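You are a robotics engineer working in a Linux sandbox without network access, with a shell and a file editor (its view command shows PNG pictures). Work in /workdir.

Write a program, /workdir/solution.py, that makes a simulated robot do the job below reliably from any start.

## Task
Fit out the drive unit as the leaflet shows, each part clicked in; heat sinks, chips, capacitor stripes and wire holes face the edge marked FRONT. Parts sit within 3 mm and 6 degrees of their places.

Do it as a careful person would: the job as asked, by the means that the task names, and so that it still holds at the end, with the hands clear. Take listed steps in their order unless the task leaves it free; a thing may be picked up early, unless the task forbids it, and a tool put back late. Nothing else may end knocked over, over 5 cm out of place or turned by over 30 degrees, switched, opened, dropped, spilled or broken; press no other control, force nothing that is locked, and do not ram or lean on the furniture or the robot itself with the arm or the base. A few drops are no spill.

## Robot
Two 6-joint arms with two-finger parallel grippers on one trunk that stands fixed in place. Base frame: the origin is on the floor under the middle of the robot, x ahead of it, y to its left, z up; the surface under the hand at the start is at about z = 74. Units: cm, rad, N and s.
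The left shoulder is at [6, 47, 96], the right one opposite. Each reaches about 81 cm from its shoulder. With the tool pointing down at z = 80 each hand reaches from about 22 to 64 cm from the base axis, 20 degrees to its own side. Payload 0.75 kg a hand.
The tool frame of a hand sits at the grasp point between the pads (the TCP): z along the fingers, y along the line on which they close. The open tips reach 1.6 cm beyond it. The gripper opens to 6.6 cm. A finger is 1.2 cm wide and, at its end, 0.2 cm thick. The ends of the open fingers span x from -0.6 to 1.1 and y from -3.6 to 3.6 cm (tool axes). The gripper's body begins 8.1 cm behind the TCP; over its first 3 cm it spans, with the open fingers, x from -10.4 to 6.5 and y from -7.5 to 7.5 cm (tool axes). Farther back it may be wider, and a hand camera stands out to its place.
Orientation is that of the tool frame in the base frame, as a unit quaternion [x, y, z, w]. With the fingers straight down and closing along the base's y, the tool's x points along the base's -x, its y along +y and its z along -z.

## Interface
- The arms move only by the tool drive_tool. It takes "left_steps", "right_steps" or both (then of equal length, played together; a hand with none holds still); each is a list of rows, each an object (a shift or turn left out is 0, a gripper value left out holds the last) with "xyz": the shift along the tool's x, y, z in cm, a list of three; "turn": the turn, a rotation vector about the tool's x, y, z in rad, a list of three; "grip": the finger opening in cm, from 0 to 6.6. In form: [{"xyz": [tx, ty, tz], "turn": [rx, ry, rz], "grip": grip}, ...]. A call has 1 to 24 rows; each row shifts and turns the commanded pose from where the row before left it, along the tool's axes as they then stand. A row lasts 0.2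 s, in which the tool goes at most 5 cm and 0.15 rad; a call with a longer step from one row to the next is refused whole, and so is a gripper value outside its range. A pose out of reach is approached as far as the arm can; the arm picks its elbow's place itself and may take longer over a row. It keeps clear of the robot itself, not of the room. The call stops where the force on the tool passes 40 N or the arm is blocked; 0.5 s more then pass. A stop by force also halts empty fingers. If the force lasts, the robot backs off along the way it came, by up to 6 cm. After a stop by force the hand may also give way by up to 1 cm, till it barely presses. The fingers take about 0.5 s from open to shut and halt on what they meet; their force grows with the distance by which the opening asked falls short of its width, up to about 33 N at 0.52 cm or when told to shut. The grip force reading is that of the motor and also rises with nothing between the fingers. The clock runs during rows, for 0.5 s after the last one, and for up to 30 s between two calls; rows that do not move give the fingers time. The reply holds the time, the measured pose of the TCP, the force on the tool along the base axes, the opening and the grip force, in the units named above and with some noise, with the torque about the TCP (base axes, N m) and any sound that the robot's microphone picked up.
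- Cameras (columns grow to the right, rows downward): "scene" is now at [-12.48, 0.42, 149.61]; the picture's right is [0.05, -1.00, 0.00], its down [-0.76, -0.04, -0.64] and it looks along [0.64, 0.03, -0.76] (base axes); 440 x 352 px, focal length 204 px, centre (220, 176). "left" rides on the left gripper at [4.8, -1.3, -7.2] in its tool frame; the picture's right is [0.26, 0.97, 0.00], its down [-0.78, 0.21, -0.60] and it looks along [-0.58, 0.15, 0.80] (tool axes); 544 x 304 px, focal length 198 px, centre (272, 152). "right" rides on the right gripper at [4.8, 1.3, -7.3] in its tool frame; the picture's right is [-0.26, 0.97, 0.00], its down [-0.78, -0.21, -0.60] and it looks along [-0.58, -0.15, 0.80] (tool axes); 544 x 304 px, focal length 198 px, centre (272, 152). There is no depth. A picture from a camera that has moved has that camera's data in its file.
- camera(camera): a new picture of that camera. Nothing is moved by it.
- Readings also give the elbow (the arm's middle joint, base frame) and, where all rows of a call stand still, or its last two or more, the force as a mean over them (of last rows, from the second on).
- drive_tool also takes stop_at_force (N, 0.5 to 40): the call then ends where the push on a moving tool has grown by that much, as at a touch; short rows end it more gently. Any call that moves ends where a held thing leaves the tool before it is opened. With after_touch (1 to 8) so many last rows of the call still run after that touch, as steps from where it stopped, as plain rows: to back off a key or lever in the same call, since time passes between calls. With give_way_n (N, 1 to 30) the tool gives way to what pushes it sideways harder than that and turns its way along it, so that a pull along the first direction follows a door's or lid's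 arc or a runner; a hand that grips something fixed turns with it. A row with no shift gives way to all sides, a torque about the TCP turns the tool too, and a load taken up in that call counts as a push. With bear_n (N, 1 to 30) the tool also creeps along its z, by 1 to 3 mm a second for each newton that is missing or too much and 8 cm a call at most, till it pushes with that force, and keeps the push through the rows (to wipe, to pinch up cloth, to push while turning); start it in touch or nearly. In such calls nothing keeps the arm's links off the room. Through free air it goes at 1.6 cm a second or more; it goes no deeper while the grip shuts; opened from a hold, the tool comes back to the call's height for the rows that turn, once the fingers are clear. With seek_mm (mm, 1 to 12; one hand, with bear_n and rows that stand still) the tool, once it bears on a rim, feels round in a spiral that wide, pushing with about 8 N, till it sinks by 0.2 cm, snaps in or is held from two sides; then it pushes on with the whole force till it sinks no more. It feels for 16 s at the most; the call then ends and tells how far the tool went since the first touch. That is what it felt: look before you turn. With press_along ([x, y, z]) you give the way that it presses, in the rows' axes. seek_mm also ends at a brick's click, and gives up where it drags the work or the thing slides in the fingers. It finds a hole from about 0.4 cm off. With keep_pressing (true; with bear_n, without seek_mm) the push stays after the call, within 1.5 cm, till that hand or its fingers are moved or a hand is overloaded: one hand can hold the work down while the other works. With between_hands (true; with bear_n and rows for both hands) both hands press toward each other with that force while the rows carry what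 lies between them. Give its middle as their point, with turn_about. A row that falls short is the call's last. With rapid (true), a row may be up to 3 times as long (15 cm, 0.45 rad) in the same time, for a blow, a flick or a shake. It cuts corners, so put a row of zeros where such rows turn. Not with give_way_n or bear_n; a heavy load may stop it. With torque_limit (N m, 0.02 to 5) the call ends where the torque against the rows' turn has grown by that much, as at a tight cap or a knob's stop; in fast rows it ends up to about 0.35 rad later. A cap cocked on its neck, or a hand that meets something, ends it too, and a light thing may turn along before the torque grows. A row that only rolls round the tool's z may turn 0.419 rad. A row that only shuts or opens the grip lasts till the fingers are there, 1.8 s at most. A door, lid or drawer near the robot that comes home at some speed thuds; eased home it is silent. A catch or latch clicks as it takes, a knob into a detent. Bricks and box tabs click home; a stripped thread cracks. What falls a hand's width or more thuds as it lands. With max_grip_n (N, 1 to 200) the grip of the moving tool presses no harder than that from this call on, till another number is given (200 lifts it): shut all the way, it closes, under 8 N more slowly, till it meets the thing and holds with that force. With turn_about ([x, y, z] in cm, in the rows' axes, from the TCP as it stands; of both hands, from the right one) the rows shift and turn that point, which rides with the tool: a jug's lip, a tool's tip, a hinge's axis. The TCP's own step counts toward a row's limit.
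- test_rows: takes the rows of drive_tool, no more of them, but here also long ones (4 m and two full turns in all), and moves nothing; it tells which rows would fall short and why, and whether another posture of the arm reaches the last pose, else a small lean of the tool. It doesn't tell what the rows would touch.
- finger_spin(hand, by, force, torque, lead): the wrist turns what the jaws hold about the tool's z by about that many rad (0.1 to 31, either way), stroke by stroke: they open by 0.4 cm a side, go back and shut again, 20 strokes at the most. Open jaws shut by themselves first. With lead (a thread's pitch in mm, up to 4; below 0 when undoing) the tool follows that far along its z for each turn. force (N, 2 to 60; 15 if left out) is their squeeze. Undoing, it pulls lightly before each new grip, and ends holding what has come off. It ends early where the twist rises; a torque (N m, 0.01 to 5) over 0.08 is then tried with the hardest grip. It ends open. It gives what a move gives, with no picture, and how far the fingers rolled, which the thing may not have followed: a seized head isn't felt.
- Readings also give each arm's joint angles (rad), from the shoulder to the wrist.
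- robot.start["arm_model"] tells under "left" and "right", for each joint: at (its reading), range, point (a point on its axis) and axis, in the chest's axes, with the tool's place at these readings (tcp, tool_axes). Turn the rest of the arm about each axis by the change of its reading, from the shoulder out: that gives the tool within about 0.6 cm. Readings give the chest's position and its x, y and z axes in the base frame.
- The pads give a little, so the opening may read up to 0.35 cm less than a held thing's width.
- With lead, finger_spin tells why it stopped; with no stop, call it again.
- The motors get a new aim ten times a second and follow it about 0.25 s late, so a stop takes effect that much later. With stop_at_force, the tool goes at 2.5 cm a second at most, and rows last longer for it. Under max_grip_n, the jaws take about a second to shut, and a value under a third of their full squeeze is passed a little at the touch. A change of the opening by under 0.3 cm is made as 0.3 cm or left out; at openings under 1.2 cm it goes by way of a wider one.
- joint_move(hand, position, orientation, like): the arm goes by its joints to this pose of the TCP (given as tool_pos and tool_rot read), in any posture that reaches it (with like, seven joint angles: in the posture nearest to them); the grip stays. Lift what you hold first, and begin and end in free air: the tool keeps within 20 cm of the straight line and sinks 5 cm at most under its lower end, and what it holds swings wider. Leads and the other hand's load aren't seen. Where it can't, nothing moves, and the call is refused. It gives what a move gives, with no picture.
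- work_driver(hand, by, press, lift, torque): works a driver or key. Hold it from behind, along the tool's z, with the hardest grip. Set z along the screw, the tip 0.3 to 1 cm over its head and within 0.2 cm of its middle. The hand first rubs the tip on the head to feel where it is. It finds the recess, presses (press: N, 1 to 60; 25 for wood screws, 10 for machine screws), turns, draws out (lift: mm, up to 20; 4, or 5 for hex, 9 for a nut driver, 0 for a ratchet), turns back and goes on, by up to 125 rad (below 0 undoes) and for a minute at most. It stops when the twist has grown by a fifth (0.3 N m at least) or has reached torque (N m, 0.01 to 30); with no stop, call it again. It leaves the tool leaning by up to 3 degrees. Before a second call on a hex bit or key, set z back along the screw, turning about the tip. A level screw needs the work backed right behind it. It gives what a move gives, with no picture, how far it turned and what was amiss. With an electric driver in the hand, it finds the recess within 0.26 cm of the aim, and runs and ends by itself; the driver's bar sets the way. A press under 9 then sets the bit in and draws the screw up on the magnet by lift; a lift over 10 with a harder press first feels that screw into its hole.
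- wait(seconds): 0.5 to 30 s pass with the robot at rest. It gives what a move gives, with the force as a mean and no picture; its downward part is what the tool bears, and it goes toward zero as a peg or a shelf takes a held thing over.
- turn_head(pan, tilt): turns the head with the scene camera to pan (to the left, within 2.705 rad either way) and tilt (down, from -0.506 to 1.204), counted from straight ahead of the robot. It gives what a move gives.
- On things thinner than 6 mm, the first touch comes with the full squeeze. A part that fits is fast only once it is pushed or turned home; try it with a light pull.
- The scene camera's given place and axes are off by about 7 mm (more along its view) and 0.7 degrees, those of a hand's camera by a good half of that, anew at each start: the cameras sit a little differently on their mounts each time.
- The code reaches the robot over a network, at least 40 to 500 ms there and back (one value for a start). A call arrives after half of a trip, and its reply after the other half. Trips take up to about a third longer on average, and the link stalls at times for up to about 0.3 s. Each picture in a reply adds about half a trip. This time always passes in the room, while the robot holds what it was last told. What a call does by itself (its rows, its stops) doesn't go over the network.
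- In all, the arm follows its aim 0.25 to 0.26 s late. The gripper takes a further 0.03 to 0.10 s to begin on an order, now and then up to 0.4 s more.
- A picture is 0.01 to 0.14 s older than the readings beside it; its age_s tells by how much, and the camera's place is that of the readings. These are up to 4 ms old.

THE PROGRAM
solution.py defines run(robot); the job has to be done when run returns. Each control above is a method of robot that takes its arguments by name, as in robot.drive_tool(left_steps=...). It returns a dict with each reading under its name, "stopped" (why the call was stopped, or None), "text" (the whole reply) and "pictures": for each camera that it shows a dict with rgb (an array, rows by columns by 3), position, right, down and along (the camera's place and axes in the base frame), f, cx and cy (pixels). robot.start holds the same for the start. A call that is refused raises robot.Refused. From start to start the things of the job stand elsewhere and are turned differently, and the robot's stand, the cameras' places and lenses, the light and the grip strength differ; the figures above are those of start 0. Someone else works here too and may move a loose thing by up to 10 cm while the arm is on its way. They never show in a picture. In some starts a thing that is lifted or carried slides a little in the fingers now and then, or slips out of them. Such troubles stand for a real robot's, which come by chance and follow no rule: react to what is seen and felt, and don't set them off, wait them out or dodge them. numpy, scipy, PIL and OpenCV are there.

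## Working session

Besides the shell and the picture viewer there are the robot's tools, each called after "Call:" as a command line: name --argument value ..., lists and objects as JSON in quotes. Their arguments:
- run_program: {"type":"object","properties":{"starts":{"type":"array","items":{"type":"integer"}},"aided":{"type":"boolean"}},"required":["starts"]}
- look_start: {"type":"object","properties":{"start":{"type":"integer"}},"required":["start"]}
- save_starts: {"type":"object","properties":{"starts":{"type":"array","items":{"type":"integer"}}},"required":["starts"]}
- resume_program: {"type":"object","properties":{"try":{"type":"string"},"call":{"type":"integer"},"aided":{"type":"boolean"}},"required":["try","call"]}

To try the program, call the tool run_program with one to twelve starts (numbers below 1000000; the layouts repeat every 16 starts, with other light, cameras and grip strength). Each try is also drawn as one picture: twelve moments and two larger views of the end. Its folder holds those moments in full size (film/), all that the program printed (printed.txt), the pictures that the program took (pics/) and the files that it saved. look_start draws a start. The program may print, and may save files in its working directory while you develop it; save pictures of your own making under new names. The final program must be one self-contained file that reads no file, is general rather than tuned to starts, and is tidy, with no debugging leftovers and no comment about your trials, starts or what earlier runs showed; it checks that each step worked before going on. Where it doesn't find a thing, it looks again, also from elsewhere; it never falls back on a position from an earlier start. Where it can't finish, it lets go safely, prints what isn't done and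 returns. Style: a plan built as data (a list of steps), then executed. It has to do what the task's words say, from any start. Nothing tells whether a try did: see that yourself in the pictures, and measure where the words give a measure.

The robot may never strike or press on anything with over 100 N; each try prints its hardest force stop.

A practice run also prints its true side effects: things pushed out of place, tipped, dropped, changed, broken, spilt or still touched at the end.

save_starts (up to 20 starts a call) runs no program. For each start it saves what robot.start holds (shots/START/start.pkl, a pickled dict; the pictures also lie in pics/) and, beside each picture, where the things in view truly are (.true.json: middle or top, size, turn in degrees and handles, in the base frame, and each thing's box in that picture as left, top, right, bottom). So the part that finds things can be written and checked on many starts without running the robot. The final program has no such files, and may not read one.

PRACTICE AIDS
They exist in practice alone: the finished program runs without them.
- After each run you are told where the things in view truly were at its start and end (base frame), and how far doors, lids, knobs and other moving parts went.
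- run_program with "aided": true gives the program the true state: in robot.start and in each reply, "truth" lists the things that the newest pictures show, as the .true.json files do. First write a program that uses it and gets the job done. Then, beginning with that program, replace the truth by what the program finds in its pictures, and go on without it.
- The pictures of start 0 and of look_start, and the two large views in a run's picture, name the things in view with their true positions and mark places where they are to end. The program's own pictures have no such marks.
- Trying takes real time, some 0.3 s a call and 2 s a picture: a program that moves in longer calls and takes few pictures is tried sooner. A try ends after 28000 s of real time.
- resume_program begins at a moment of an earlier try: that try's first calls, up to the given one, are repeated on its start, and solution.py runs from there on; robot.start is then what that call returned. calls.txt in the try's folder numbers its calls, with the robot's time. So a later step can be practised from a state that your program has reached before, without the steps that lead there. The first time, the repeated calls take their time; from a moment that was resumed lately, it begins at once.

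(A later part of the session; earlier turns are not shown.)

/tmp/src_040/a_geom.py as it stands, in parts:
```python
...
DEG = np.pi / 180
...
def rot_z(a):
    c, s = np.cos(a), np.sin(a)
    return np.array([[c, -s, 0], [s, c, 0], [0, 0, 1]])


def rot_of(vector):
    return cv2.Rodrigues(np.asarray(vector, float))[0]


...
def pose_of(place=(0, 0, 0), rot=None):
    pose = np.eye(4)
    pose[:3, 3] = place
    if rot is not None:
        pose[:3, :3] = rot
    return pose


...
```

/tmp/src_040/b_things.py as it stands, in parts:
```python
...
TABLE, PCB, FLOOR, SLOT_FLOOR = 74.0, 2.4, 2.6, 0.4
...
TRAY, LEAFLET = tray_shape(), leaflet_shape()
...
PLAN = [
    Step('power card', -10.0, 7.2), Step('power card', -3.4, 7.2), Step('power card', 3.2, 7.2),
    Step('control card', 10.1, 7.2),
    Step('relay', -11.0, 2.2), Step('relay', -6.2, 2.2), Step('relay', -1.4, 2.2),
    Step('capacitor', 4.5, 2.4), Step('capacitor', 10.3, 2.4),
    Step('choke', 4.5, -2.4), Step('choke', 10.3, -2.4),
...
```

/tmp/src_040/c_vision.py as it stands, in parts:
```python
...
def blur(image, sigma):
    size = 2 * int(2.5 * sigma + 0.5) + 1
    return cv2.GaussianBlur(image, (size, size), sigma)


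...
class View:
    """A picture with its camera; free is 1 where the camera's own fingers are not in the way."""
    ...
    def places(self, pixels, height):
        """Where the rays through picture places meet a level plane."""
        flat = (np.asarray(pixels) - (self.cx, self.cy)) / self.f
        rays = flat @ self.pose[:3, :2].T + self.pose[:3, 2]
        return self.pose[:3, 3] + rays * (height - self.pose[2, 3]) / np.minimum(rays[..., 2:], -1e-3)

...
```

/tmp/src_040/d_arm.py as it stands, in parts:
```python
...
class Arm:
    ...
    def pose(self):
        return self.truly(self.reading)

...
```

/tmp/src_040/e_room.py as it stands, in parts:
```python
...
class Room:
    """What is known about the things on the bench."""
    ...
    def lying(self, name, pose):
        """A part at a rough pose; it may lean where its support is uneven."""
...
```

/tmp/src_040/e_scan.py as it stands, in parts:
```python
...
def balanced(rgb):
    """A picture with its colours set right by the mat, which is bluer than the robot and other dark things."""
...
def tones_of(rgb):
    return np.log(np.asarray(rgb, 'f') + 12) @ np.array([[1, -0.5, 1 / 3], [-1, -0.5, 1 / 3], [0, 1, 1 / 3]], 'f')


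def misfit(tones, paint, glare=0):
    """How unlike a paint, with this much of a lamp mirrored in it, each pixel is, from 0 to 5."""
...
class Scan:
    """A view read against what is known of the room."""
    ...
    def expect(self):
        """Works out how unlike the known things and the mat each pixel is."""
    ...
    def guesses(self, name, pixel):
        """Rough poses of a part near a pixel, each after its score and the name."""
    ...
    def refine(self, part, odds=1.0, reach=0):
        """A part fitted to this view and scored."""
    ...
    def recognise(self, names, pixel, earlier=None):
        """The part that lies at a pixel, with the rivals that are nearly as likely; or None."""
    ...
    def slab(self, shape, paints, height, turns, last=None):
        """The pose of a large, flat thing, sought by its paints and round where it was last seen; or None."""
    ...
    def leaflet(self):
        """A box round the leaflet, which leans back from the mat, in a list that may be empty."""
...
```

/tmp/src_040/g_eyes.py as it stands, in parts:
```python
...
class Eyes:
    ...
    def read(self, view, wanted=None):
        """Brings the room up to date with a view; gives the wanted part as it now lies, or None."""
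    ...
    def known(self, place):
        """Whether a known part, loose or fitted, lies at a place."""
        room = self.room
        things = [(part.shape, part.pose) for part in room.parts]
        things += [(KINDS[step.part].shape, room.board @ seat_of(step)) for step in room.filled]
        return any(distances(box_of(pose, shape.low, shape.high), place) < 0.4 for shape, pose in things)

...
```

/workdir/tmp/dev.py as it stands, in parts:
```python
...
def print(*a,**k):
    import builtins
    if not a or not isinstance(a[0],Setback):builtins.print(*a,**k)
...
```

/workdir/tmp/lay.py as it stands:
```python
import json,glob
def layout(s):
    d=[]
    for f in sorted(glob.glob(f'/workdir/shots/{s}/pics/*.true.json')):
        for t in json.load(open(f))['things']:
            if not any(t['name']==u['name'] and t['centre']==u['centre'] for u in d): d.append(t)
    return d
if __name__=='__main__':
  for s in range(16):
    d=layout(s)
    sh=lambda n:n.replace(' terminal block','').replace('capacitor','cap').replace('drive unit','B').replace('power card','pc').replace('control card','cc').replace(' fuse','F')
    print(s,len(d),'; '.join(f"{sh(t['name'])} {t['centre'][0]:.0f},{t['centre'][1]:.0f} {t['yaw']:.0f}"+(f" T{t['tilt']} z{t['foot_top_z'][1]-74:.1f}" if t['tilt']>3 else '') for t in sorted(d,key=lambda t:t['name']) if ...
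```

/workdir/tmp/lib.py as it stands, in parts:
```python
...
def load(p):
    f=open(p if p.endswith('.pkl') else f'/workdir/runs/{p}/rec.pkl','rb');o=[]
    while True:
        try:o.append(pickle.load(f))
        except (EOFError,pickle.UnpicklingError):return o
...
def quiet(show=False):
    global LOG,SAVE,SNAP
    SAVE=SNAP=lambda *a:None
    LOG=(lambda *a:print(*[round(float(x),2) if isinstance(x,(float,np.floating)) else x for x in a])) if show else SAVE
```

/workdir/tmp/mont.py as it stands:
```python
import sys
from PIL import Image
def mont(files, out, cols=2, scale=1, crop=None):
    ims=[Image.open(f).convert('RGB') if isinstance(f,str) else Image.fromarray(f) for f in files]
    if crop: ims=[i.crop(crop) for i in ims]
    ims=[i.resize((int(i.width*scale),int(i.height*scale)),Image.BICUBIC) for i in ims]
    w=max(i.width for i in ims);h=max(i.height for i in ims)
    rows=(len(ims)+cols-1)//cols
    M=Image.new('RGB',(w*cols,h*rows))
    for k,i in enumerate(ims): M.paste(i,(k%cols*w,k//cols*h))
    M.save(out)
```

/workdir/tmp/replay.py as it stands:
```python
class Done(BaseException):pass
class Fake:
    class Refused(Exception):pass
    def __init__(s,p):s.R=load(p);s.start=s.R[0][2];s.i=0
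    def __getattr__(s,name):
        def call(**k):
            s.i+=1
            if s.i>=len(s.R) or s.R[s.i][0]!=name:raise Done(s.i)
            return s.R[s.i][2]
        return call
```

```bash
cd /workdir && grep -n "^class View" -A32 src/c_vision.py; grep -n "^PAINT" -A8 src/*.py; grep -n "^class Room" -A25 src/e_room.py;  cat runs/040_start187/pics/590_left.json; ls tmp/*.py | tr '\n' ' '
```

```text
65:class View:
66-    """A picture with its camera; free is 1 where the camera's own fingers are not in the way."""
67-
68-    def __init__(self, picture):
69-        self.rgb = np.ascontiguousarray(picture['rgb'], np.uint8)
70-        self.f, self.cx, self.cy = picture['f'], picture['cx'], picture['cy']
71-        axes = np.array([picture['right'], picture['down'], picture['along']]).T
72-        self.pose = pose_of(picture['position'], rot_of(vector_of(axes)))
73-        self.height, self.width = self.rgb.shape[:2]
74-        self.free = np.ones((self.height, self.width), 'f')
75-
76-    def pixels(self, points):
77-        """Picture places of points in the camera's frame."""
78-        return points[..., :2] / np.maximum(points[..., 2:], 0.3) * self.f + (self.cx, self.cy)
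79-
80-    def places(self, pixels, height):
81-        """Where the rays through picture places meet a level plane."""
82-        flat = (np.asarray(pixels) - (self.cx, self.cy)) / self.f
83-        rays = flat @ self.pose[:3, :2].T + self.pose[:3, 2]
84-        return self.pose[:3, 3] + rays * (height - self.pose[2, 3]) / np.minimum(rays[..., 2:], -1e-3)
85-
86-    def window(self, points, scale, margin=7):
87-        """Left, top, right and bottom round points, in pixels that are scale times as wide."""
88-        uv = self.pixels(points) / scale
89-        size = (self.width // scale, self.height // scale)
90-        return np.r_[np.clip(uv.min(0) - margin, 0, size), np.clip(uv.max(0) + margin + 1, 0, size)].astype(int)
91-
92-    def draw(self, quads):
93-        return draw(quads, self.f, self.cx, self.cy, self.width, self.height)
94-
95-    def share_of(self, shape, pose):
96-        """How much of the picture shows a shape that stands at a pose."""
97-        return ((self.draw(carry(inverse(self.pose) @ pose, shape.quads))[0] > 0) * self.free).mean()
src/b_shapes.py:3:PAINT = dict(
src/b_shapes.py-4-    mat=(94, 118, 127), pcb=(60, 104, 62), black=(58, 59, 56), white=(200, 198, 182), gold=(190, 160, 75),
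src/b_shapes.py-5-    steel=(170, 172, 153), leaf=(58, 112, 62), green=(78, 140, 80), orange=(200, 116, 52), red=(162, 51, 42),
src/b_shapes.py-6-    yellow=(192, 165, 42), blue=(48, 82, 138), navy=(56, 78, 116), tan=(132, 120, 82), copper=(150, 115, 48),
src/b_shapes.py-7-    hole=(20, 19, 16), sleeve=(54, 70, 76), fin=(80, 81, 76))
src/b_shapes.py-8-
src/b_shapes.py-9-
src/b_shapes.py-10-class Shape:
src/b_shapes.py-11-    """A surface made of painted quadrilaterals; those of one patch share a shade."""
128:class Room:
129-    """What is known about the things on the bench."""
130-
131-    def __init__(self):
132-        self.board = self.tray = None
133-        self.leaflet, self.parts, self.filled = [], [], ()
134-        # Tool poses at which something has gone wrong in the present step.
135-        self.snags = []
136-
137-    def mark(self, step, filled):
138-        self.filled = tuple(other for other in PLAN if (filled if other == step else other in self.filled))
139-
140-    def supports(self):
141-        """Boxes for what a part can lie on."""
142-        boxes = [BENCH]
143-        if self.tray is not None:
144-            boxes += [box_of(self.tray, (-x, -10.8, 0), (x, 10.8, z)) for x, z in ((10.6, 1.3), (11.9, 0.4))]
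145-        if self.board is not None:
146-            boxes.append(box_of(self.board, (-13.9, -9.65, 0), (13.9, 9.65, PCB)))
147-            for step in PLAN:
148-                kind, seat = KINDS[step.part], self.board @ seat_of(step)
149-                x, y = np.array(kind.socket.outer) / 2
150-                boxes.append(box_of(seat, (-x, -y, -0.2), (x, y, kind.socket.top - FLOOR)))
151-                if step in self.filled:
152-                    boxes += boxes_of(kind, seat)
153-        return boxes
{"position": [21.89, -7.59, 87.75], "right": [0.7014, 0.7041, -0.1112], "down": [0.4161, -0.2777, 0.8658], "along": [0.5788, -0.6535, -0.4877], "f": 198.5, "cx": 272.0, "cy": 152.0, "age_s": 0.045}tmp/a1.py tmp/a2.py tmp/a3.py tmp/a4.py tmp/a5.py tmp/a6.py tmp/a7.py tmp/a8.py tmp/b1.py tmp/b2.py tmp/b3.py tmp/b4.py tmp/b5.py tmp/b6.py tmp/b7.py tmp/b8.py tmp/base.py tmp/bm.py tmp/bundle.py tmp/c1.py tmp/c10.py tmp/c11.py tmp/c12.py tmp/c13.py tmp/c14.py tmp/c2.py tmp/c3.py tmp/c4.py tmp/c5.py tmp/c6.py tmp/c7.py tmp/c8.py tmp/c9.py tmp/capb.py tmp/capc.py tmp/capd.py tmp/cg.py tmp/cg2.py tmp/cg3.py tmp/ck.py tmp/ck2.py tmp/crops.py tmp/d1.py tmp/d2.py tmp/d3.py tmp/d4.py tmp/d5.py tmp/d6.py tmp/dev.py tmp/dm.py tmp/ds.py tmp/e1.py tmp/e2.py tmp/e3.py tmp/e4.py tmp/e5.py tmp/e6.py tmp/e7.py tmp/e8.py tmp/e9.py tmp/ends.py tmp/exp1.py tmp/exp2.py tmp/exp3.py tmp/exp4.py tmp/f1.py tmp/f2.py tmp/f3.py tmp/f4.py tmp/f5.py tmp/f6.py tmp/f7.py tmp/f8.py tmp/f9.py tmp/final.py tmp/fitboard.py tmp/fitboard2.py tmp/fitfinger.py tmp/fitparts.py tmp/fz.py tmp/g1.py tmp/g2.py tmp/g3.py tmp/g4.py tmp/h1.py tmp/h2.py tmp/herr.py tmp/hl.py tmp/inspect_end.py tmp/k1.py tmp/k10.py tmp/k11.py tmp/k12.py tmp/k13.py tmp/k14.py tmp/k15.py tmp/k16.py tmp/k2.py tmp/k3.py tmp/k4.py tmp/k5.py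 tmp/k6.py tmp/k7.py tmp/k8.py tmp/k9.py tmp/kin.py tmp/kin2.py tmp/kin3.py tmp/lay.py tmp/lens.py tmp/lib.py tmp/m1.py tmp/mkhold.py tmp/mkview.py tmp/models.py tmp/mont.py tmp/ortho.py tmp/parts.py tmp/pj.py tmp/pm.py tmp/q1.py tmp/raw.py tmp/replay.py tmp/resnap.py tmp/rise.py tmp/same.py tmp/st.py tmp/sub.py tmp/t1.py tmp/t165.py tmp/t166.py tmp/t174.py tmp/t182.py tmp/t183.py tmp/t184.py tmp/t185.py tmp/t2.py tmp/t3.py tmp/t4.py tmp/t5.py tmp/t6.py tmp/t7.py tmp/t8.py tmp/t9.py tmp/unused.py tmp/wb.py tmp/wb2.py tmp/wb3.py tmp/x_152.py tmp/x_182.py tmp/x_84.py tmp/x_pop.py tmp/x_resume.py tmp/x_short.py 
```

```bash
cd /workdir && cat > tmp/t187.py <<'E'
exec(open('/workdir/tmp/lib.py').read())
T=[]
for n in ('501_left','583_left','590_left','596_left','593_right'):
    rgb=cv2.imread(f'/workdir/runs/040_start187/pics/{n}.png')[...,::-1].astype('f')
    b=balanced(blur(rgb,.5));print(n,(b.mean((0,1))/rgb.mean((0,1))).round(2))
    t=tones_of(b)
    row=[rgb,b]+[np.dstack([255-51*misfit(t,p)]*3) for p in('mat','copper','black')]
    T.append(np.hstack([cv2.resize(np.clip(x[40:140,220:340],0,255).astype('uint8'),None,fx=2.5,fy=2.5,interpolation=0) for x in row]))
cv2.imwrite('/workdir/tmp/a.png',np.vstack(T)[...,::-1])
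E
python3 tmp/t187.py; for n in 583 590 596 602; do cat runs/040_start187/pics/${n}_left.json; echo; done
```

```text
501_left [0.96 0.98 1.  ]
583_left [1.04 1.06 1.09]
590_left [0.96 0.98 1.  ]
596_left [1.   1.01 1.04]
593_right [0.93 0.97 0.99]
{"position": [21.93, -7.54, 87.87], "right": [0.7018, 0.7046, -0.1051], "down": [0.4108, -0.2799, 0.8677], "along": [0.582, -0.6521, -0.4858], "f": 198.5, "cx": 272.0, "cy": 152.0, "age_s": 0.049}
{"position": [21.89, -7.59, 87.75], "right": [0.7014, 0.7041, -0.1112], "down": [0.4161, -0.2777, 0.8658], "along": [0.5788, -0.6535, -0.4877], "f": 198.5, "cx": 272.0, "cy": 152.0, "age_s": 0.045}
{"position": [21.85, -7.71, 87.83], "right": [0.6937, 0.7114, -0.1132], "down": [0.4224, -0.2744, 0.8638], "along": [0.5834, -0.6471, -0.4909], "f": 198.5, "cx": 272.0, "cy": 152.0, "age_s": 0.046}
{"position": [21.6, -7.53, 87.93], "right": [0.6995, 0.7053, -0.1148], "down": [0.4176, -0.2731, 0.8666], "along": [0.5798, -0.6542, -0.4855], "f": 198.5, "cx": 272.0, "cy": 152.0, "age_s": 0.045}
```

View /workdir/tmp/a.png

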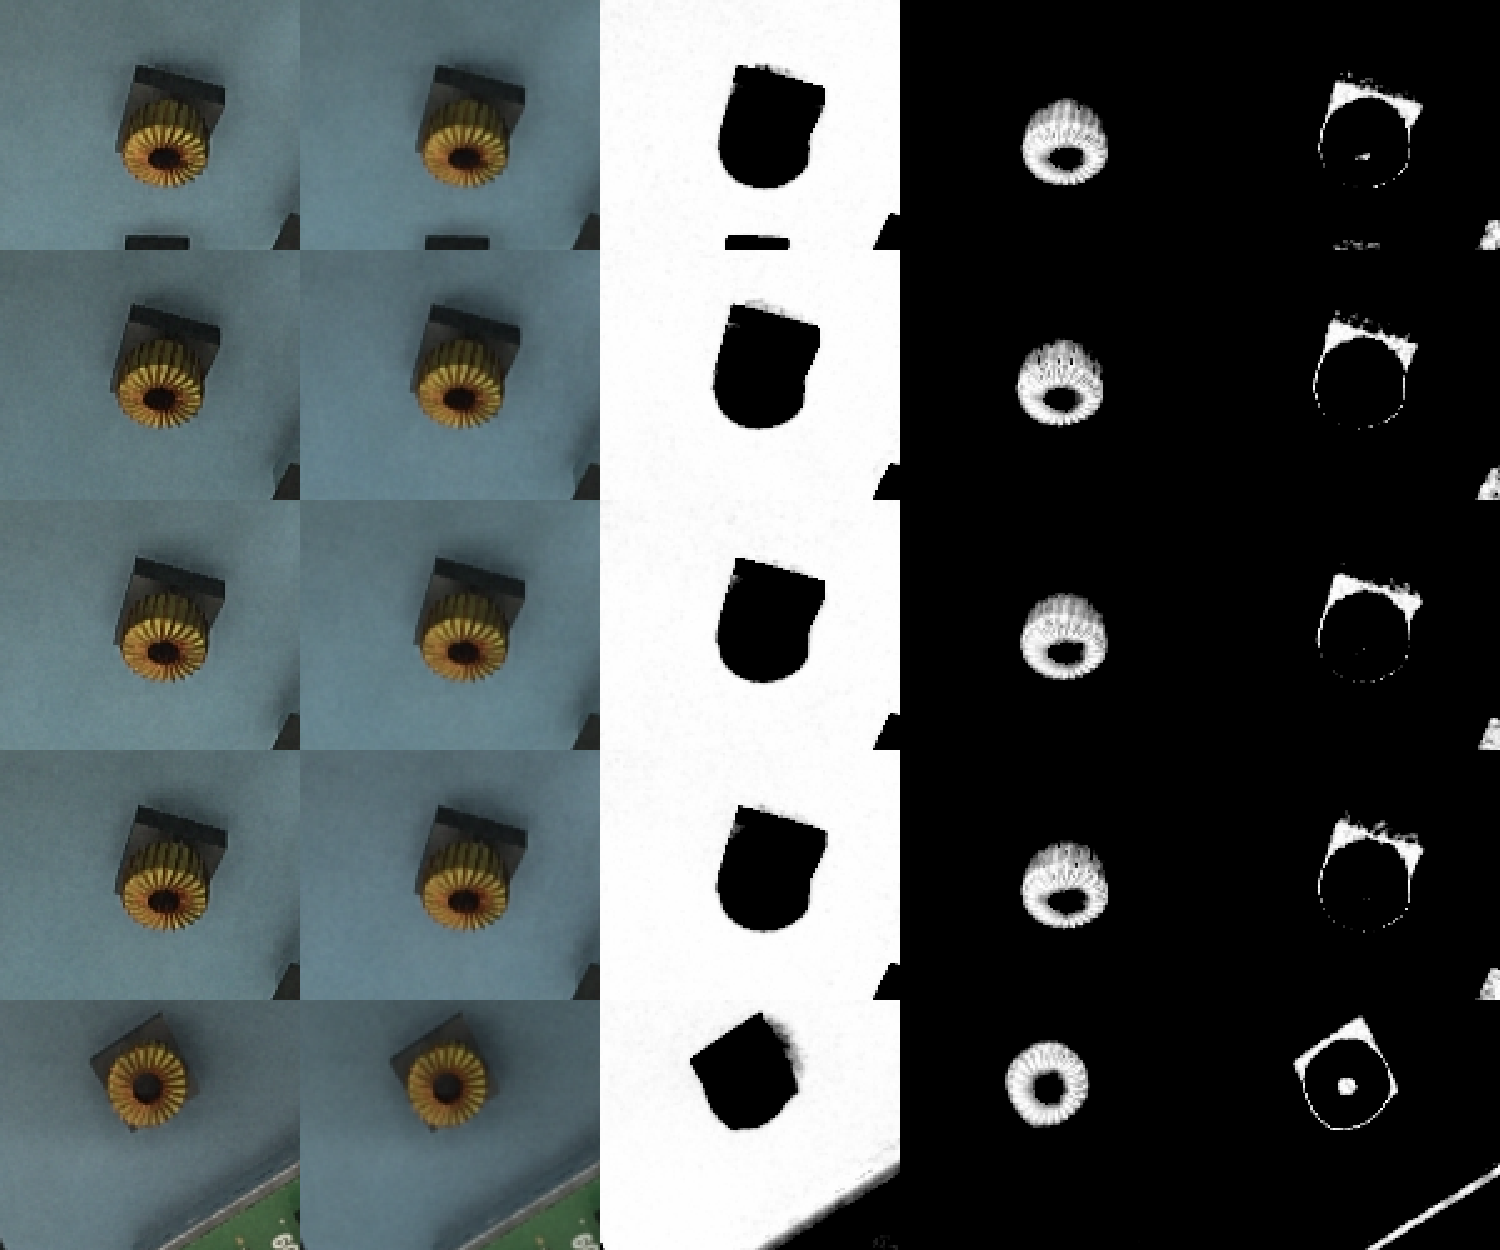

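```bash
cd /workdir && cat > tmp/t187b.py <<'E'
exec(open('/workdir/tmp/lib.py').read())
quiet()
for n,px in (('501_left',(287,92)),('583_left',(285,88)),('590_left',(287,90)),('596_left',(287,90)),('593_right',(278,74))):
    p=f'/workdir/runs/040_start187/pics/{n}'
    d=json.load(open(p+'.json'));d['rgb']=cv2.imread(p+'.png')[...,::-1]
    v=View(d);room=Room()
    print(n,v.places(np.array(px,float),TABLE+1.3).round(1))
    for dz in(-.6,-.3,0,.3,.6):
        v=View(d);v.pose[2,3]+=dz
        s=Scan(v,room);s.expect()
        rough=sorted(s.guesses('choke',np.array(px,float)),key=lambda g:-g[0])[:3]
        out=[s.refine(room.lying('choke',g[2]),.9) for g in rough]
        print('  ',dz,[(round(o.match,2),round(float(o.gain),2),round(float(o.pose[2,2]),1)) for o in out], s.known[px[1],px[0]], s.ground[px[1],px[0]])
E
python3 tmp/t187b.py; grep -n "choke" src/b_things.py src/b_shapes.py; grep -n "snags" src/*.py
```

```text
501_left [ 30.  -15.9  75.3]
src/b_things.py:59:def choke_shape():
src/b_things.py:148:    'choke': Kind('choke', choke_shape(), 'copper', 4, Socket((3.4, 3.4), (2.94, 2.94), 3.2, 'white', 0.7))}
src/b_things.py:162:    Step('choke', 4.5, -2.4), Step('choke', 10.3, -2.4),
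src/e_room.py:135:        self.snags = []
src/h_plan.py:164:        for snag in self.room.snags:
src/i_work.py:186:            self.room.snags.append(goal)
src/i_work.py:245:        trial = (0, -0.18, 0.18)[len(self.room.snags) // 2 % 3] if self.presses else 0
src/i_work.py:262:        aside, free = self.aim_aside(arm), rim + (-0.3 if swivels and len(self.room.snags) < 5 else 0.15)
src/i_work.py:282:                self.room.snags.append(pose @ inverse(arm.hold))
src/i_work.py:287:        self.room.snags = []Traceback (most recent call last):
  File "/workdir/tmp/t187b.py", line 10, in <module>
    s=Scan(v,room);s.expect()
                   ~~~~~~~~^^
  File "/workdir/src/e_scan.py", line 74, in expect
    view, shape = self.view, self.room.shape()
                             ~~~~~~~~~~~~~~~^^
  File "/workdir/src/e_room.py", line 205, in shape
    shape.band(*carry(self.board, [oblong(0, 0, (28.5, 20), 0), oblong(0, 0, (27.7, 19.2), 1)]), 'fin')
                ~~~~~^^^^^^^^^^^^^^^^^^^^^^^^^^^^^^^^^^^^^^^^^^^^^^^^^^^^^^^^^^^^^^^^^^^^^^^^^^
  File "/workdir/src/a_geom.py", line 60, in carry
    return np.asarray(points) @ pose[:3, :3].T + pose[:3, 3]
                                ~~~~^^^^^^^^
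TypeError: 'NoneType' object is not subscriptable
```

```bash
cd /workdir && sed -i 's/room=Room()/room=Room();room.board=pose_of((43.4,.6,TABLE),rot_z(36*DEG))/' tmp/t187b.py && python3 tmp/t187b.py; sed -n 59,72p src/b_things.py; sed -n 100,290p src/h_plan.py
```

```text
501_left [ 30.  -15.9  75.3]
   -0.6 [(0.81, 2.59, 1.0), (0.81, 2.59, 1.0), (0.82, 2.6, 1.0)] 1 5.0
   -0.3 [(0.81, 2.6, 1.0), (0.81, 2.6, 1.0), (0.81, 2.6, 1.0)] 1 5.0
   0 [(0.81, 2.6, 1.0), (0.81, 2.6, 1.0), (0.81, 2.61, 1.0)] 1 5.0
   0.3 [(0.81, 2.62, 1.0), (0.81, 2.61, 1.0), (0.81, 2.61, 1.0)] 1 5.0
   0.6 [(0.81, 2.62, 1.0), (0.81, 2.62, 1.0), (0.81, 2.61, 1.0)] 1 5.0
583_left [ 30.  -15.9  75.3]
   -0.6 [(0.82, 2.57, 1.0), (0.82, 2.57, 1.0), (0.82, 2.56, 1.0)] 1 5.0
   -0.3 [(0.82, 2.56, 1.0), (0.82, 2.58, 1.0), (0.82, 2.56, 1.0)] 1 5.0
   0 [(0.82, 2.58, 1.0), (0.82, 2.58, 1.0), (0.82, 2.58, 1.0)] 1 5.0
   0.3 [(0.81, 2.58, 1.0), (0.82, 2.58, 1.0), (0.81, 2.58, 1.0)] 1 5.0
   0.6 [(0.82, 2.59, 1.0), (0.81, 2.58, 1.0), (0.82, 2.58, 1.0)] 1 5.0
590_left [ 30.  -15.9  75.3]
   -0.6 [(0.82, 2.58, 1.0), (0.82, 2.59, 1.0), (0.83, 2.58, 1.0)] 1 5.0
   -0.3 [(0.82, 2.58, 1.0), (0.82, 2.58, 1.0), (0.82, 2.59, 1.0)] 1 5.0
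   0 [(0.82, 2.58, 1.0), (0.82, 2.58, 1.0), (0.82, 2.59, 1.0)] 1 5.0
   0.3 [(0.82, 2.58, 1.0), (0.82, 2.59, 1.0), (0.82, 2.59, 1.0)] 1 5.0
   0.6 [(0.82, 2.6, 1.0), (0.82, 2.6, 1.0), (0.82, 2.6, 1.0)] 1 5.0
596_left [ 30.1 -16.   75.3]
   -0.6 [(0.81, 2.6, 1.0), (0.81, 2.6, 1.0), (0.81, 2.61, 1.0)] 1 5.0
   -0.3 [(0.81, 2.61, 1.0), (0.81, 2.61, 1.0), (0.81, 2.61, 1.0)] 1 5.0
   0 [(0.8, 2.61, 1.0), (0.8, 2.61, 1.0), (0.8, 2.61, 1.0)] 1 5.0
   0.3 [(0.81, 2.62, 1.0), (0.8, 2.62, 1.0), (0.8, 2.62, 1.0)] 1 5.0
   0.6 [(0.81, 2.64, 1.0), (0.8, 2.62, 1.0), (0.8, 2.62, 1.0)] 1 5.0
593_right [ 31.  -13.9  75.3]
   -0.6 [(0.85, 3.09, 1.0), (0.85, 3.1, 1.0), (0.85, 3.09, 1.0)] 1 5.0
   -0.3 [(0.84, 3.13, 1.0), (0.84, 3.12, 1.0), (0.84, 3.13, 1.0)] 1 5.0
   0 [(0.84, 3.14, 1.0), (0.84, 3.13, 1.0), (0.84, 3.14, 1.0)] 1 5.0
   0.3 [(0.84, 3.17, 1.0), (0.84, 3.16, 1.0), (0.84, 3.16, 1.0)] 1 5.0
   0.6 [(0.84, 3.18, 1.0), (0.84, 3.18, 1.0), (0.84, 3.18, 1.0)] 1 5.0
def choke_shape():
    shape = Shape()
    shape.box(0, 0, (2.8, 2.8), 0, 0.88, 'black')
    loops = [circle(0, 0, radius, z) for radius, z in ((1.25, 0.88), (1.25, 2.09), (0.52, 2.14))]
    shape.band(*loops[:2], 'copper', 2, 0.7)
    shape.band(*loops[1:], 'copper', 4)
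    shape.cap(loops[2], 'hole')
    wire = np.array([[(x, -0.07, z), (x, 0.07, z)] for x, z in ((1.31, 0.88), (1.31, 2.15), (0.52, 2.2))])
    for lower, upper, dim in zip(wire, wire[1:], (0.4, 0.7)):
        for angles in np.split(0.046 + np.arange(24) * np.pi / 12, 8):
            shape.add([np.vstack([lower, upper[::-1]]) @ rot_z(-angle) for angle in angles], 'copper', dim)
    return shape.done()


    gaps = []
    for spare in (0, 1.2):
        x, y, z, _ = placed(poses, hand_balls(1, widths + spare, TIPS)).T
        back, out = 1.6 - z, np.abs(y) - others / 2
        sides = [-back, x - 0.735 - 0.22 * back, -0.215 - 0.333 * back - x, out - 0.75 - 0.403 * back, -out]
        gaps.append(np.max(sides, 0).min(0, initial=np.inf))
    return np.minimum(*gaps)


def sharing_costs(side, givers, takers):
    """What speaks against two hands holding a part at once, for each pair of grips."""
    costs = np.full((len(givers.poses), len(takers.poses)), np.inf, 'f')
    bodies = placed(takers.poses, hand_balls(-side, 0, BODY))
    for row, pose, width in zip(costs, givers.poses, givers.widths):
        room = gap_between(bodies, placed(pose, hand_balls(side, 0, BODY)))
        able = np.flatnonzero((room > 1) & (takers.poses[:, :3, 2] @ pose[:3, 2] < 0.45))
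        relative, widths = inverse(pose) @ takers.poses[able], takers.widths[able]
        tips = np.minimum(finger_gaps(relative, widths, width), finger_gaps(inverses(relative), width, widths))
        row[able] = squeeze(room[able], 1, 4, 1) + squeeze(tips, 0.3, 0.9, 3)
    return costs


class Planner:
    """Finds the cheapest way for a part into its socket: directly, by setting it down or by handing it over."""

    def __init__(self, body, step, whim=0.0):
        self.body, self.room, self.kind = body, body.room, KINDS[step.part]
        grips = grips_of(step.part)
        self.grips = grips._replace(costs=grips.costs + whim * body.chance.random(len(grips.costs)))
        self.seats = self.room.board @ seat_of(step) @ twins_of(self.kind)
        self.boxes, self.tables, self.trim = self.room.boxes(), {}, 0.0

    @cached_property
    def rests(self):
        """Poses in which the part can be set down on a free spot."""
        grid = np.array([(x, y, TABLE + 1, 0) for x in range(29, 56, 2) for y in range(-40, 41, 2)])
        grid = grid[clearance([box for box in self.boxes if box is not BENCH], grid[:, None], 5) > 4.2, :3]
        spots = np.unique(cdist([(32, 0), (46, 0), (32, 14), (32, -14), (36, 30)], grid[:, :2]).argmin(1))
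        shape, sort = self.kind.shape, self.kind.sort
        faces = (2, 4) if sort in ('card', 'fuse') else (0,) if sort == 'capacitor' else (0, 2, 3)
        rots = [rot_z(yaw * DEG) @ FACES[face] for face in faces for yaw in range(0, 360, 30)]
        heights = [TABLE - ((shape.quads - shape.middle) @ rot[2]).min() for rot in rots]
        return np.array([pose_of((*spot[:2], height) - rot @ shape.middle, rot)
                         for spot in grid[spots] for rot, height in zip(rots, heights)])

    def stances(self, arm, grips, places, boxes, lean, which=np.s_[:], trim=0.0):
        """What speaks against each grip (columns) on the part in each place (rows); trim cuts the margins."""
        poses = (places[:, None] @ grips.poses).reshape(-1, 4, 4)
        costs = np.full(len(poses), np.inf)
        able = np.flatnonzero(poses[:, 2, 2] < -0.2)
        able = able[slack(arm.joints_for(poses[able])) > -0.012 * trim]
        poses, widths = poses[able], grips.widths[able % len(grips.widths)]
        way = np.array([poses, backed_off(poses, 2), backed_off(poses), pose_of(LIFT * Z) @ poses])
        joints = arm.joints_for(way)
        hands = placed(way, hand_balls(arm.side, opening(widths, 0.7), which))
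        hands[:, :, BODY, 3] -= trim
        low = hands[0, :, :, 2] - hands[0, :, :, 3] - TABLE
        things = [box for box in boxes if box is not BENCH]
        costs[able] = (lean * np.arccos(-poses[:, 2, 2].clip(-1)) ** 2 + 0.4 * poses[:, 2, :3] @ arm.mount[:3, 2] + 0.4
                       + squeeze(slack(joints).min(0), -0.095 if trim else -0.03, 0.2, 1)
                       + squeeze(-np.ptp(joints, axis=0).max(-1), -1, -0.4, 1)
                       + squeeze(low.min(1), 0.05, 0.3, 0.5) + squeeze(low[:, BODY].min(1), 0, 2, 0.7)
                       + squeeze(clearance(things, hands, 0.7).min(0), -0.35, 0.7, 5)
                       + squeeze(clearance(boxes, link_balls(arm, joints[0]), 1.5), 0, 1.5, 1))
        for snag in self.room.snags:
            alike = (poses[:, :3, :3] * snag[:3, :3]).sum((1, 2)) - 2.5
            costs[able] += 3 * alike.clip(0) * (norm((poses - snag)[:, :3, 3], axis=1) < 2.5)
        return costs.reshape(len(places), -1)

    def options(self, arm, grips, changes):
        """Per grip the costs of finishing by way of each seat, each rest and each grip of the other hand."""
        cameras = (grips.poses @ arm.mount)[:, :3, 3]
        hidden = 2 * foot_hidden(self.kind.shape, cameras) ** 2
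        if self.kind.sort == 'capacitor':
            hidden = 2 * hidden + 2.5 * stripe_hidden(cameras)
        # A hand that leans far over cocks the part in its socket.
        cocking = 25 * (grips.poses[:, 2, 2] + 0.61).clip(0, 0.2)
        tables = [(self.stances(arm, grips, self.seats, self.boxes, 2.5, trim=self.trim) + hidden + cocking).T]
        if changes:
            again = np.min([(self.resting(hand, self.grips) + self.finishing(hand, changes - 1)).min(1)
                            for hand in self.body.arms], 0)
            tables.append(SET_DOWN + self.resting(arm, grips).T + again + 10 * (self.kind.sort == 'card'))
            later = self.finishing(self.body.other(arm), changes - 1)
            best = np.argsort(later)[:min(np.isfinite(later).sum(), 160)]
            tables.append(np.full((len(grips.poses), len(later)), np.inf))
            tables[2][:, best] = HAND_OVER + later[best] + sharing_costs(-arm.side, some(self.grips, best), grips).T
        return [table + grips.costs[:, None] for table in tables]

    def resting(self, arm, grips):
        if grips is not self.grips:
            # Fingers that took the part off the ground may reach the mat a little before it does.
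            return self.stances(arm, grips, pose_of(0.35 * Z) @ self.rests, self.boxes, 1.0, np.s_[:17])
        if arm not in self.tables:
            self.tables[arm] = self.stances(arm, grips, self.rests, self.boxes, 1.0, np.s_[:17])
        return self.tables[arm]

    def finishing(self, arm, changes):
        if (arm, changes) not in self.tables:
            self.tables[arm, changes] = np.hstack(self.options(arm, self.grips, changes)).min(1)
        return self.tables[arm, changes]

    def picking(self, part, arm, pose, grips):
        return self.stances(arm, grips, pose[None], self.room.boxes(part), 1.0, trim=self.trim)[0]

    def pick_cost(self, part, arm, pose, grip):
        return self.picking(part, arm, pose, alone(grip))[0]

    def picks(self, part, grips, skews):
        """For each arm and each skew, what speaks against each grip on a part."""
        return [(part, arm, skew, self.picking(part, arm, part.turned(skew), grips) + 2 * (skew != 0) + 10 * abs(skew))
                for arm in self.body.arms for skew in ([0] if stands_round(part) else skews)]

    def plain_pick(self, parts, skews=(0,)):
        """The pick from which the way to the socket is cheapest."""
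        picks = [pick for part in parts for pick in self.picks(part, self.grips, skews)]
        if len(skews) == 1 and min(costs.min() for *_, costs in picks) > 3.5:
            return self.plain_pick(parts, np.arange(-36, 37, 9) * DEG)
        for changes, enough in enumerate((4, 9, 14, np.inf)):
            totals = np.array([costs + self.finishing(arm, changes) for _, arm, _, costs in picks])
            if totals.min() < enough:
                which, grip = np.unravel_index(totals.argmin(), totals.shape)
                LOG(' plan', changes, totals.min(), 'pick', picks[which][3][grip], 'skew', picks[which][2] / DEG, picks[which][1].name, gname(self.grips, grip))  #D
                return Pick(picks[which][3][grip], *picks[which][:3], some(self.grips, grip))
        return Pick(np.inf, None, None, None, None)

    def scant_picks(self, part):
        """Picks for a part that is hard to get at; they need only get it to a free spot."""
        grips = scant_grips(part)
        for *pick, costs in self.picks(part, grips, np.arange(-36, 37, 6) * DEG):
            yield Pick((costs + grips.costs).min() + 2, *pick, some(grips, (costs + grips.costs).argmin()))

    def best_pick(self, parts):
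        pick = self.plain_pick(parts)
        for trim, enough in ((0, 5), (0.7, np.inf), (1.4, np.inf)):
            if pick.cost >= enough:
                self.trim = trim
                pick = min(pick, *itertools.chain(*map(self.scant_picks, parts)), key=lambda pick: pick.cost)
                LOG(' scant', trim, pick.cost, 'pick', pick.cost, 'skew', pick.skew and pick.skew / DEG, pick.arm and (pick.arm.name, gname(pick.grip)))  #D
        if np.isinf(pick.cost):
            for part in parts:
                part.hopeless = True
            raise Setback(f'no hand gets at the {parts[0].name}')
        return pick

    def best_move(self, arm, presses, offers):
        """What to do with the part in a hand: 'seat' or 'rest' with its pose there, or 'pass' with that and a grip.

        The presses and the offers to the other hand that have failed with this hold speak against more of them.
        """
        grip, doubts = Grips(inverse(arm.hold), arm.gap + 0.1, 0), (presses ** 3, 0, offers ** 2)
        for changes, enough, trim in ((0, 3.5, 0), (1, 8.5, 0), (2, 13.5, 0), (3, np.inf, 0), (0, np.inf, 0.7)):
            self.trim = trim
            costs = np.hstack(list(map(np.add, self.options(arm, alone(grip), changes), doubts)))[0]
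            for i in np.argsort(costs)[:12]:
                if costs[i] >= enough:
                    break
                LOG(' move', changes, costs[i], i)  #D
                if i < len(self.seats):
                    return 'seat', inverse(self.room.board) @ self.seats[i]
                i -= len(self.seats)
                if i < len(self.rests):
                    return 'rest', self.rests[i]
                taken = some(self.grips, i - len(self.rests))
                pose = self.meeting(arm, grip, taken)
                if pose is not None:
                    return 'pass', pose, taken
        return 'rest', self.any_rest(arm)

    def tow_shift(self, towed):
        """The shift that brings the empty sockets within easy reach, given the shift so far; or None."""
        room, shoulders = self.room, [arm.shoulder[:2] for arm in self.body.arms]
        sockets = carry(room.board, [(step.x, step.y, 0) for step in PLAN if step not in room.filled])
        beside = [part for part in room.parts if room.off_board(part.middle) > 0]
        things = [box for part in beside for box in boxes_of(part.kind, part.pose)]
        tray = [] if room.tray is None else [box_of(room.tray, TRAY.low, TRAY.high)]
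        plate = np.array([(x, y, 0.4, 0) for x in np.linspace(-14, 14, 21) for y in np.linspace(-9.7, 9.7, 15)])

        def reach(shift):
            return cdist((sockets + shift)[:, :2], shoulders).min(1).max()

        def cost(shift):
            balls = placed(shifted(room.board, shift), plate)
            return (max(reach(shift), EASY_REACH - 2.5) + 0.1 * norm(shift)
                    - 0.4 * clearance(things, balls, 1.5) - 5 * clearance(tray, balls, 0.7))

        shifts = [rot_z(a * DEG) @ X * share * MOST_TOW - towed for a in range(0, 360, 10) for share in (0.7, 1)]
        shift = min(shifts, key=cost) if reach(0) > EASY_REACH else None
        return shift if shift is not None and reach(shift) < reach(0) - 1.2 else None

    def best_tow(self, shift):
        """The arm, and the grip on an empty socket, by which to shift the board."""
```

```bash
cd /workdir && grep -n "^def draw" -A36 src/c_vision.py; grep -n "^STAND\|^BENCH\|^BACK_OFF\|BACK_OFF =" src/*.py; cat > tmp/t187c.py <<'E'
exec(open('/workdir/tmp/lib.py').read())
quiet()
def vw(n):
    p=f'/workdir/runs/040_start187/pics/{n}'
    d=json.load(open(p+'.json'));d['rgb']=cv2.imread(p+'.png')[...,::-1];return View(d)
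room=Room();room.board=pose_of((43.4,.6,TABLE),rot_z(36*DEG))
s=Scan(vw('016_scene'),room);room.leaflet=s.leaflet();room.tray=s.slab(TRAY,('black',),1.3,2);print(room.leaflet,room.tray)
room.filled=tuple(PLAN[:10])
T=[]
for n,px in (('590_left',(287,90)),):
  for r in ((0,0,0),(0,0,.06),(0,0,-.06),(.06,0,0),(0,.06,0),(0,-.06,0)):
    v=vw(n);v.pose[:3,:3]=rot_of(r)@v.pose[:3,:3];s=Scan(v,room);s.expect()
    print(r,s.known[px[1],px[0]],[bool(s.recognise({'choke'},np.array(px,float)-(d,d*.7))) for d in(0,14,20,26,32)])
    T.append(np.uint8(s.ground*50))
cv2.imwrite('/workdir/tmp/a.png',np.vstack([np.hstack(T[:3]),np.hstack(T[3:])]))
E
python3 tmp/t187c.py
```

```text
10:def draw(quads, f, cx, cy, width, height):
11-    """Per pixel the nearest quadrilateral (counted from 1, 0 for none) and its inverse depth."""
12-    normals = np.cross(quads[:, 2] - quads[:, 0], quads[:, 3] - quads[:, 1])
13-    offsets = (normals * quads.mean(1)).sum(1)
14-    shown = np.flatnonzero((offsets < -1e-6) & (quads[..., 2].max(1) > 0.3))
15-    quads, planes = quads[shown], normals[shown] / offsets[shown, None]
16-    edges = np.cross(quads, np.roll(quads, -1, 1)) + (1e-18, 0, -1e-12)
17-    ahead = quads[..., 2].min(1) > 0.05
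18-    v = f * quads[..., 1] / np.maximum(quads[..., 2], 0.05) + cy - 0.5
19-    first = np.where(ahead, np.ceil(v.min(1)), 0).clip(0, height).astype(int)
20-    last = np.where(ahead, np.ceil(v.max(1)), height).clip(0, height).astype(int)
21-    face, row = runs_of(last - first)
22-    row = row + first[face]
23-    y = (row + 0.5 - cy) / f
24-    a, b, c = edges.T[:, :, face]
25-    cut = -(b * y + c) / a * f + cx - 0.5
26-    left = np.ceil(np.where(a < 0, cut, 0).max(0, initial=0).clip(0, width)).astype(int)
27-    right = np.ceil(np.where(a > 0, cut, width).min(0, initial=width).clip(0, width)).astype(int)
28-    counts = np.maximum(right - left, 0)
29-    along = runs_of(counts)[1]
30-    plane = planes[face] * 2.0 ** 19
31-    start = plane[:, 0] * (left + 0.5 - cx) / f + plane[:, 1] * y + plane[:, 2]
32-    near = np.repeat(start.astype('f'), counts) + np.repeat((plane[:, 0] / f).astype('f'), counts) * along.astype('f')
33-    packed = (near.clip(0, 2 ** 20 - 1).astype(np.int32) << 11) + np.repeat((shown[face] + 1).astype(np.int32), counts)
34-    canvas = np.zeros(height * width, np.int32)
35-    np.maximum.at(canvas, np.repeat(row * width + left, counts) + along, packed)
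36-    canvas = canvas.reshape(height, width)
37-    return canvas & 2047, (canvas >> 11).astype('f') / 2 ** 19
38-
39-
40-def blur(image, sigma):
41-    size = 2 * int(2.5 * sigma + 0.5) + 1
42-    return cv2.GaussianBlur(image, (size, size), sigma)
43-
44-
45-def grow(image, by):
46-    return cv2.dilate(image, np.ones((2 * by + 1, 2 * by + 1), np.uint8))
src/e_room.py:24:BENCH = box_of(np.eye(4), (-50, -150, 0), (150, 150, TABLE))
src/e_room.py:25:STAND = box_of(np.eye(4), (-40, -70, 60), (16.8, 70, 84))
src/f_body.py:3:BACK_OFF, LIFT = 5.5, 6.0
[Box(pose=array([[ 0.89, -0.07,  0.44, 84.33],
       [ 0.07,  1.  ,  0.03, 11.72],
       [-0.44,  0.  ,  0.9 , 83.07],
       [ 0.  ,  0.  ,  0.  ,  1.  ]]), half=array([10.15, 21.5 , 15.  ]))] [[ 0.   -1.    0.   45.08]
 [ 1.    0.    0.   31.18]
 [ 0.    0.    1.   74.  ]
 [ 0.    0.    0.    1.  ]]
(0, 0, 0) 1 [True, True, True, False, False]
(0, 0, 0.06) 1 [True, True, True, False, False]
(0, 0, -0.06) 1 [True, True, True, False, False]
(0.06, 0, 0) 1 [True, True, True, False, False]
(0, 0.06, 0) 1 [True, True, True, False, False]
(0, -0.06, 0) 1 [True, True, True, False, False]
```

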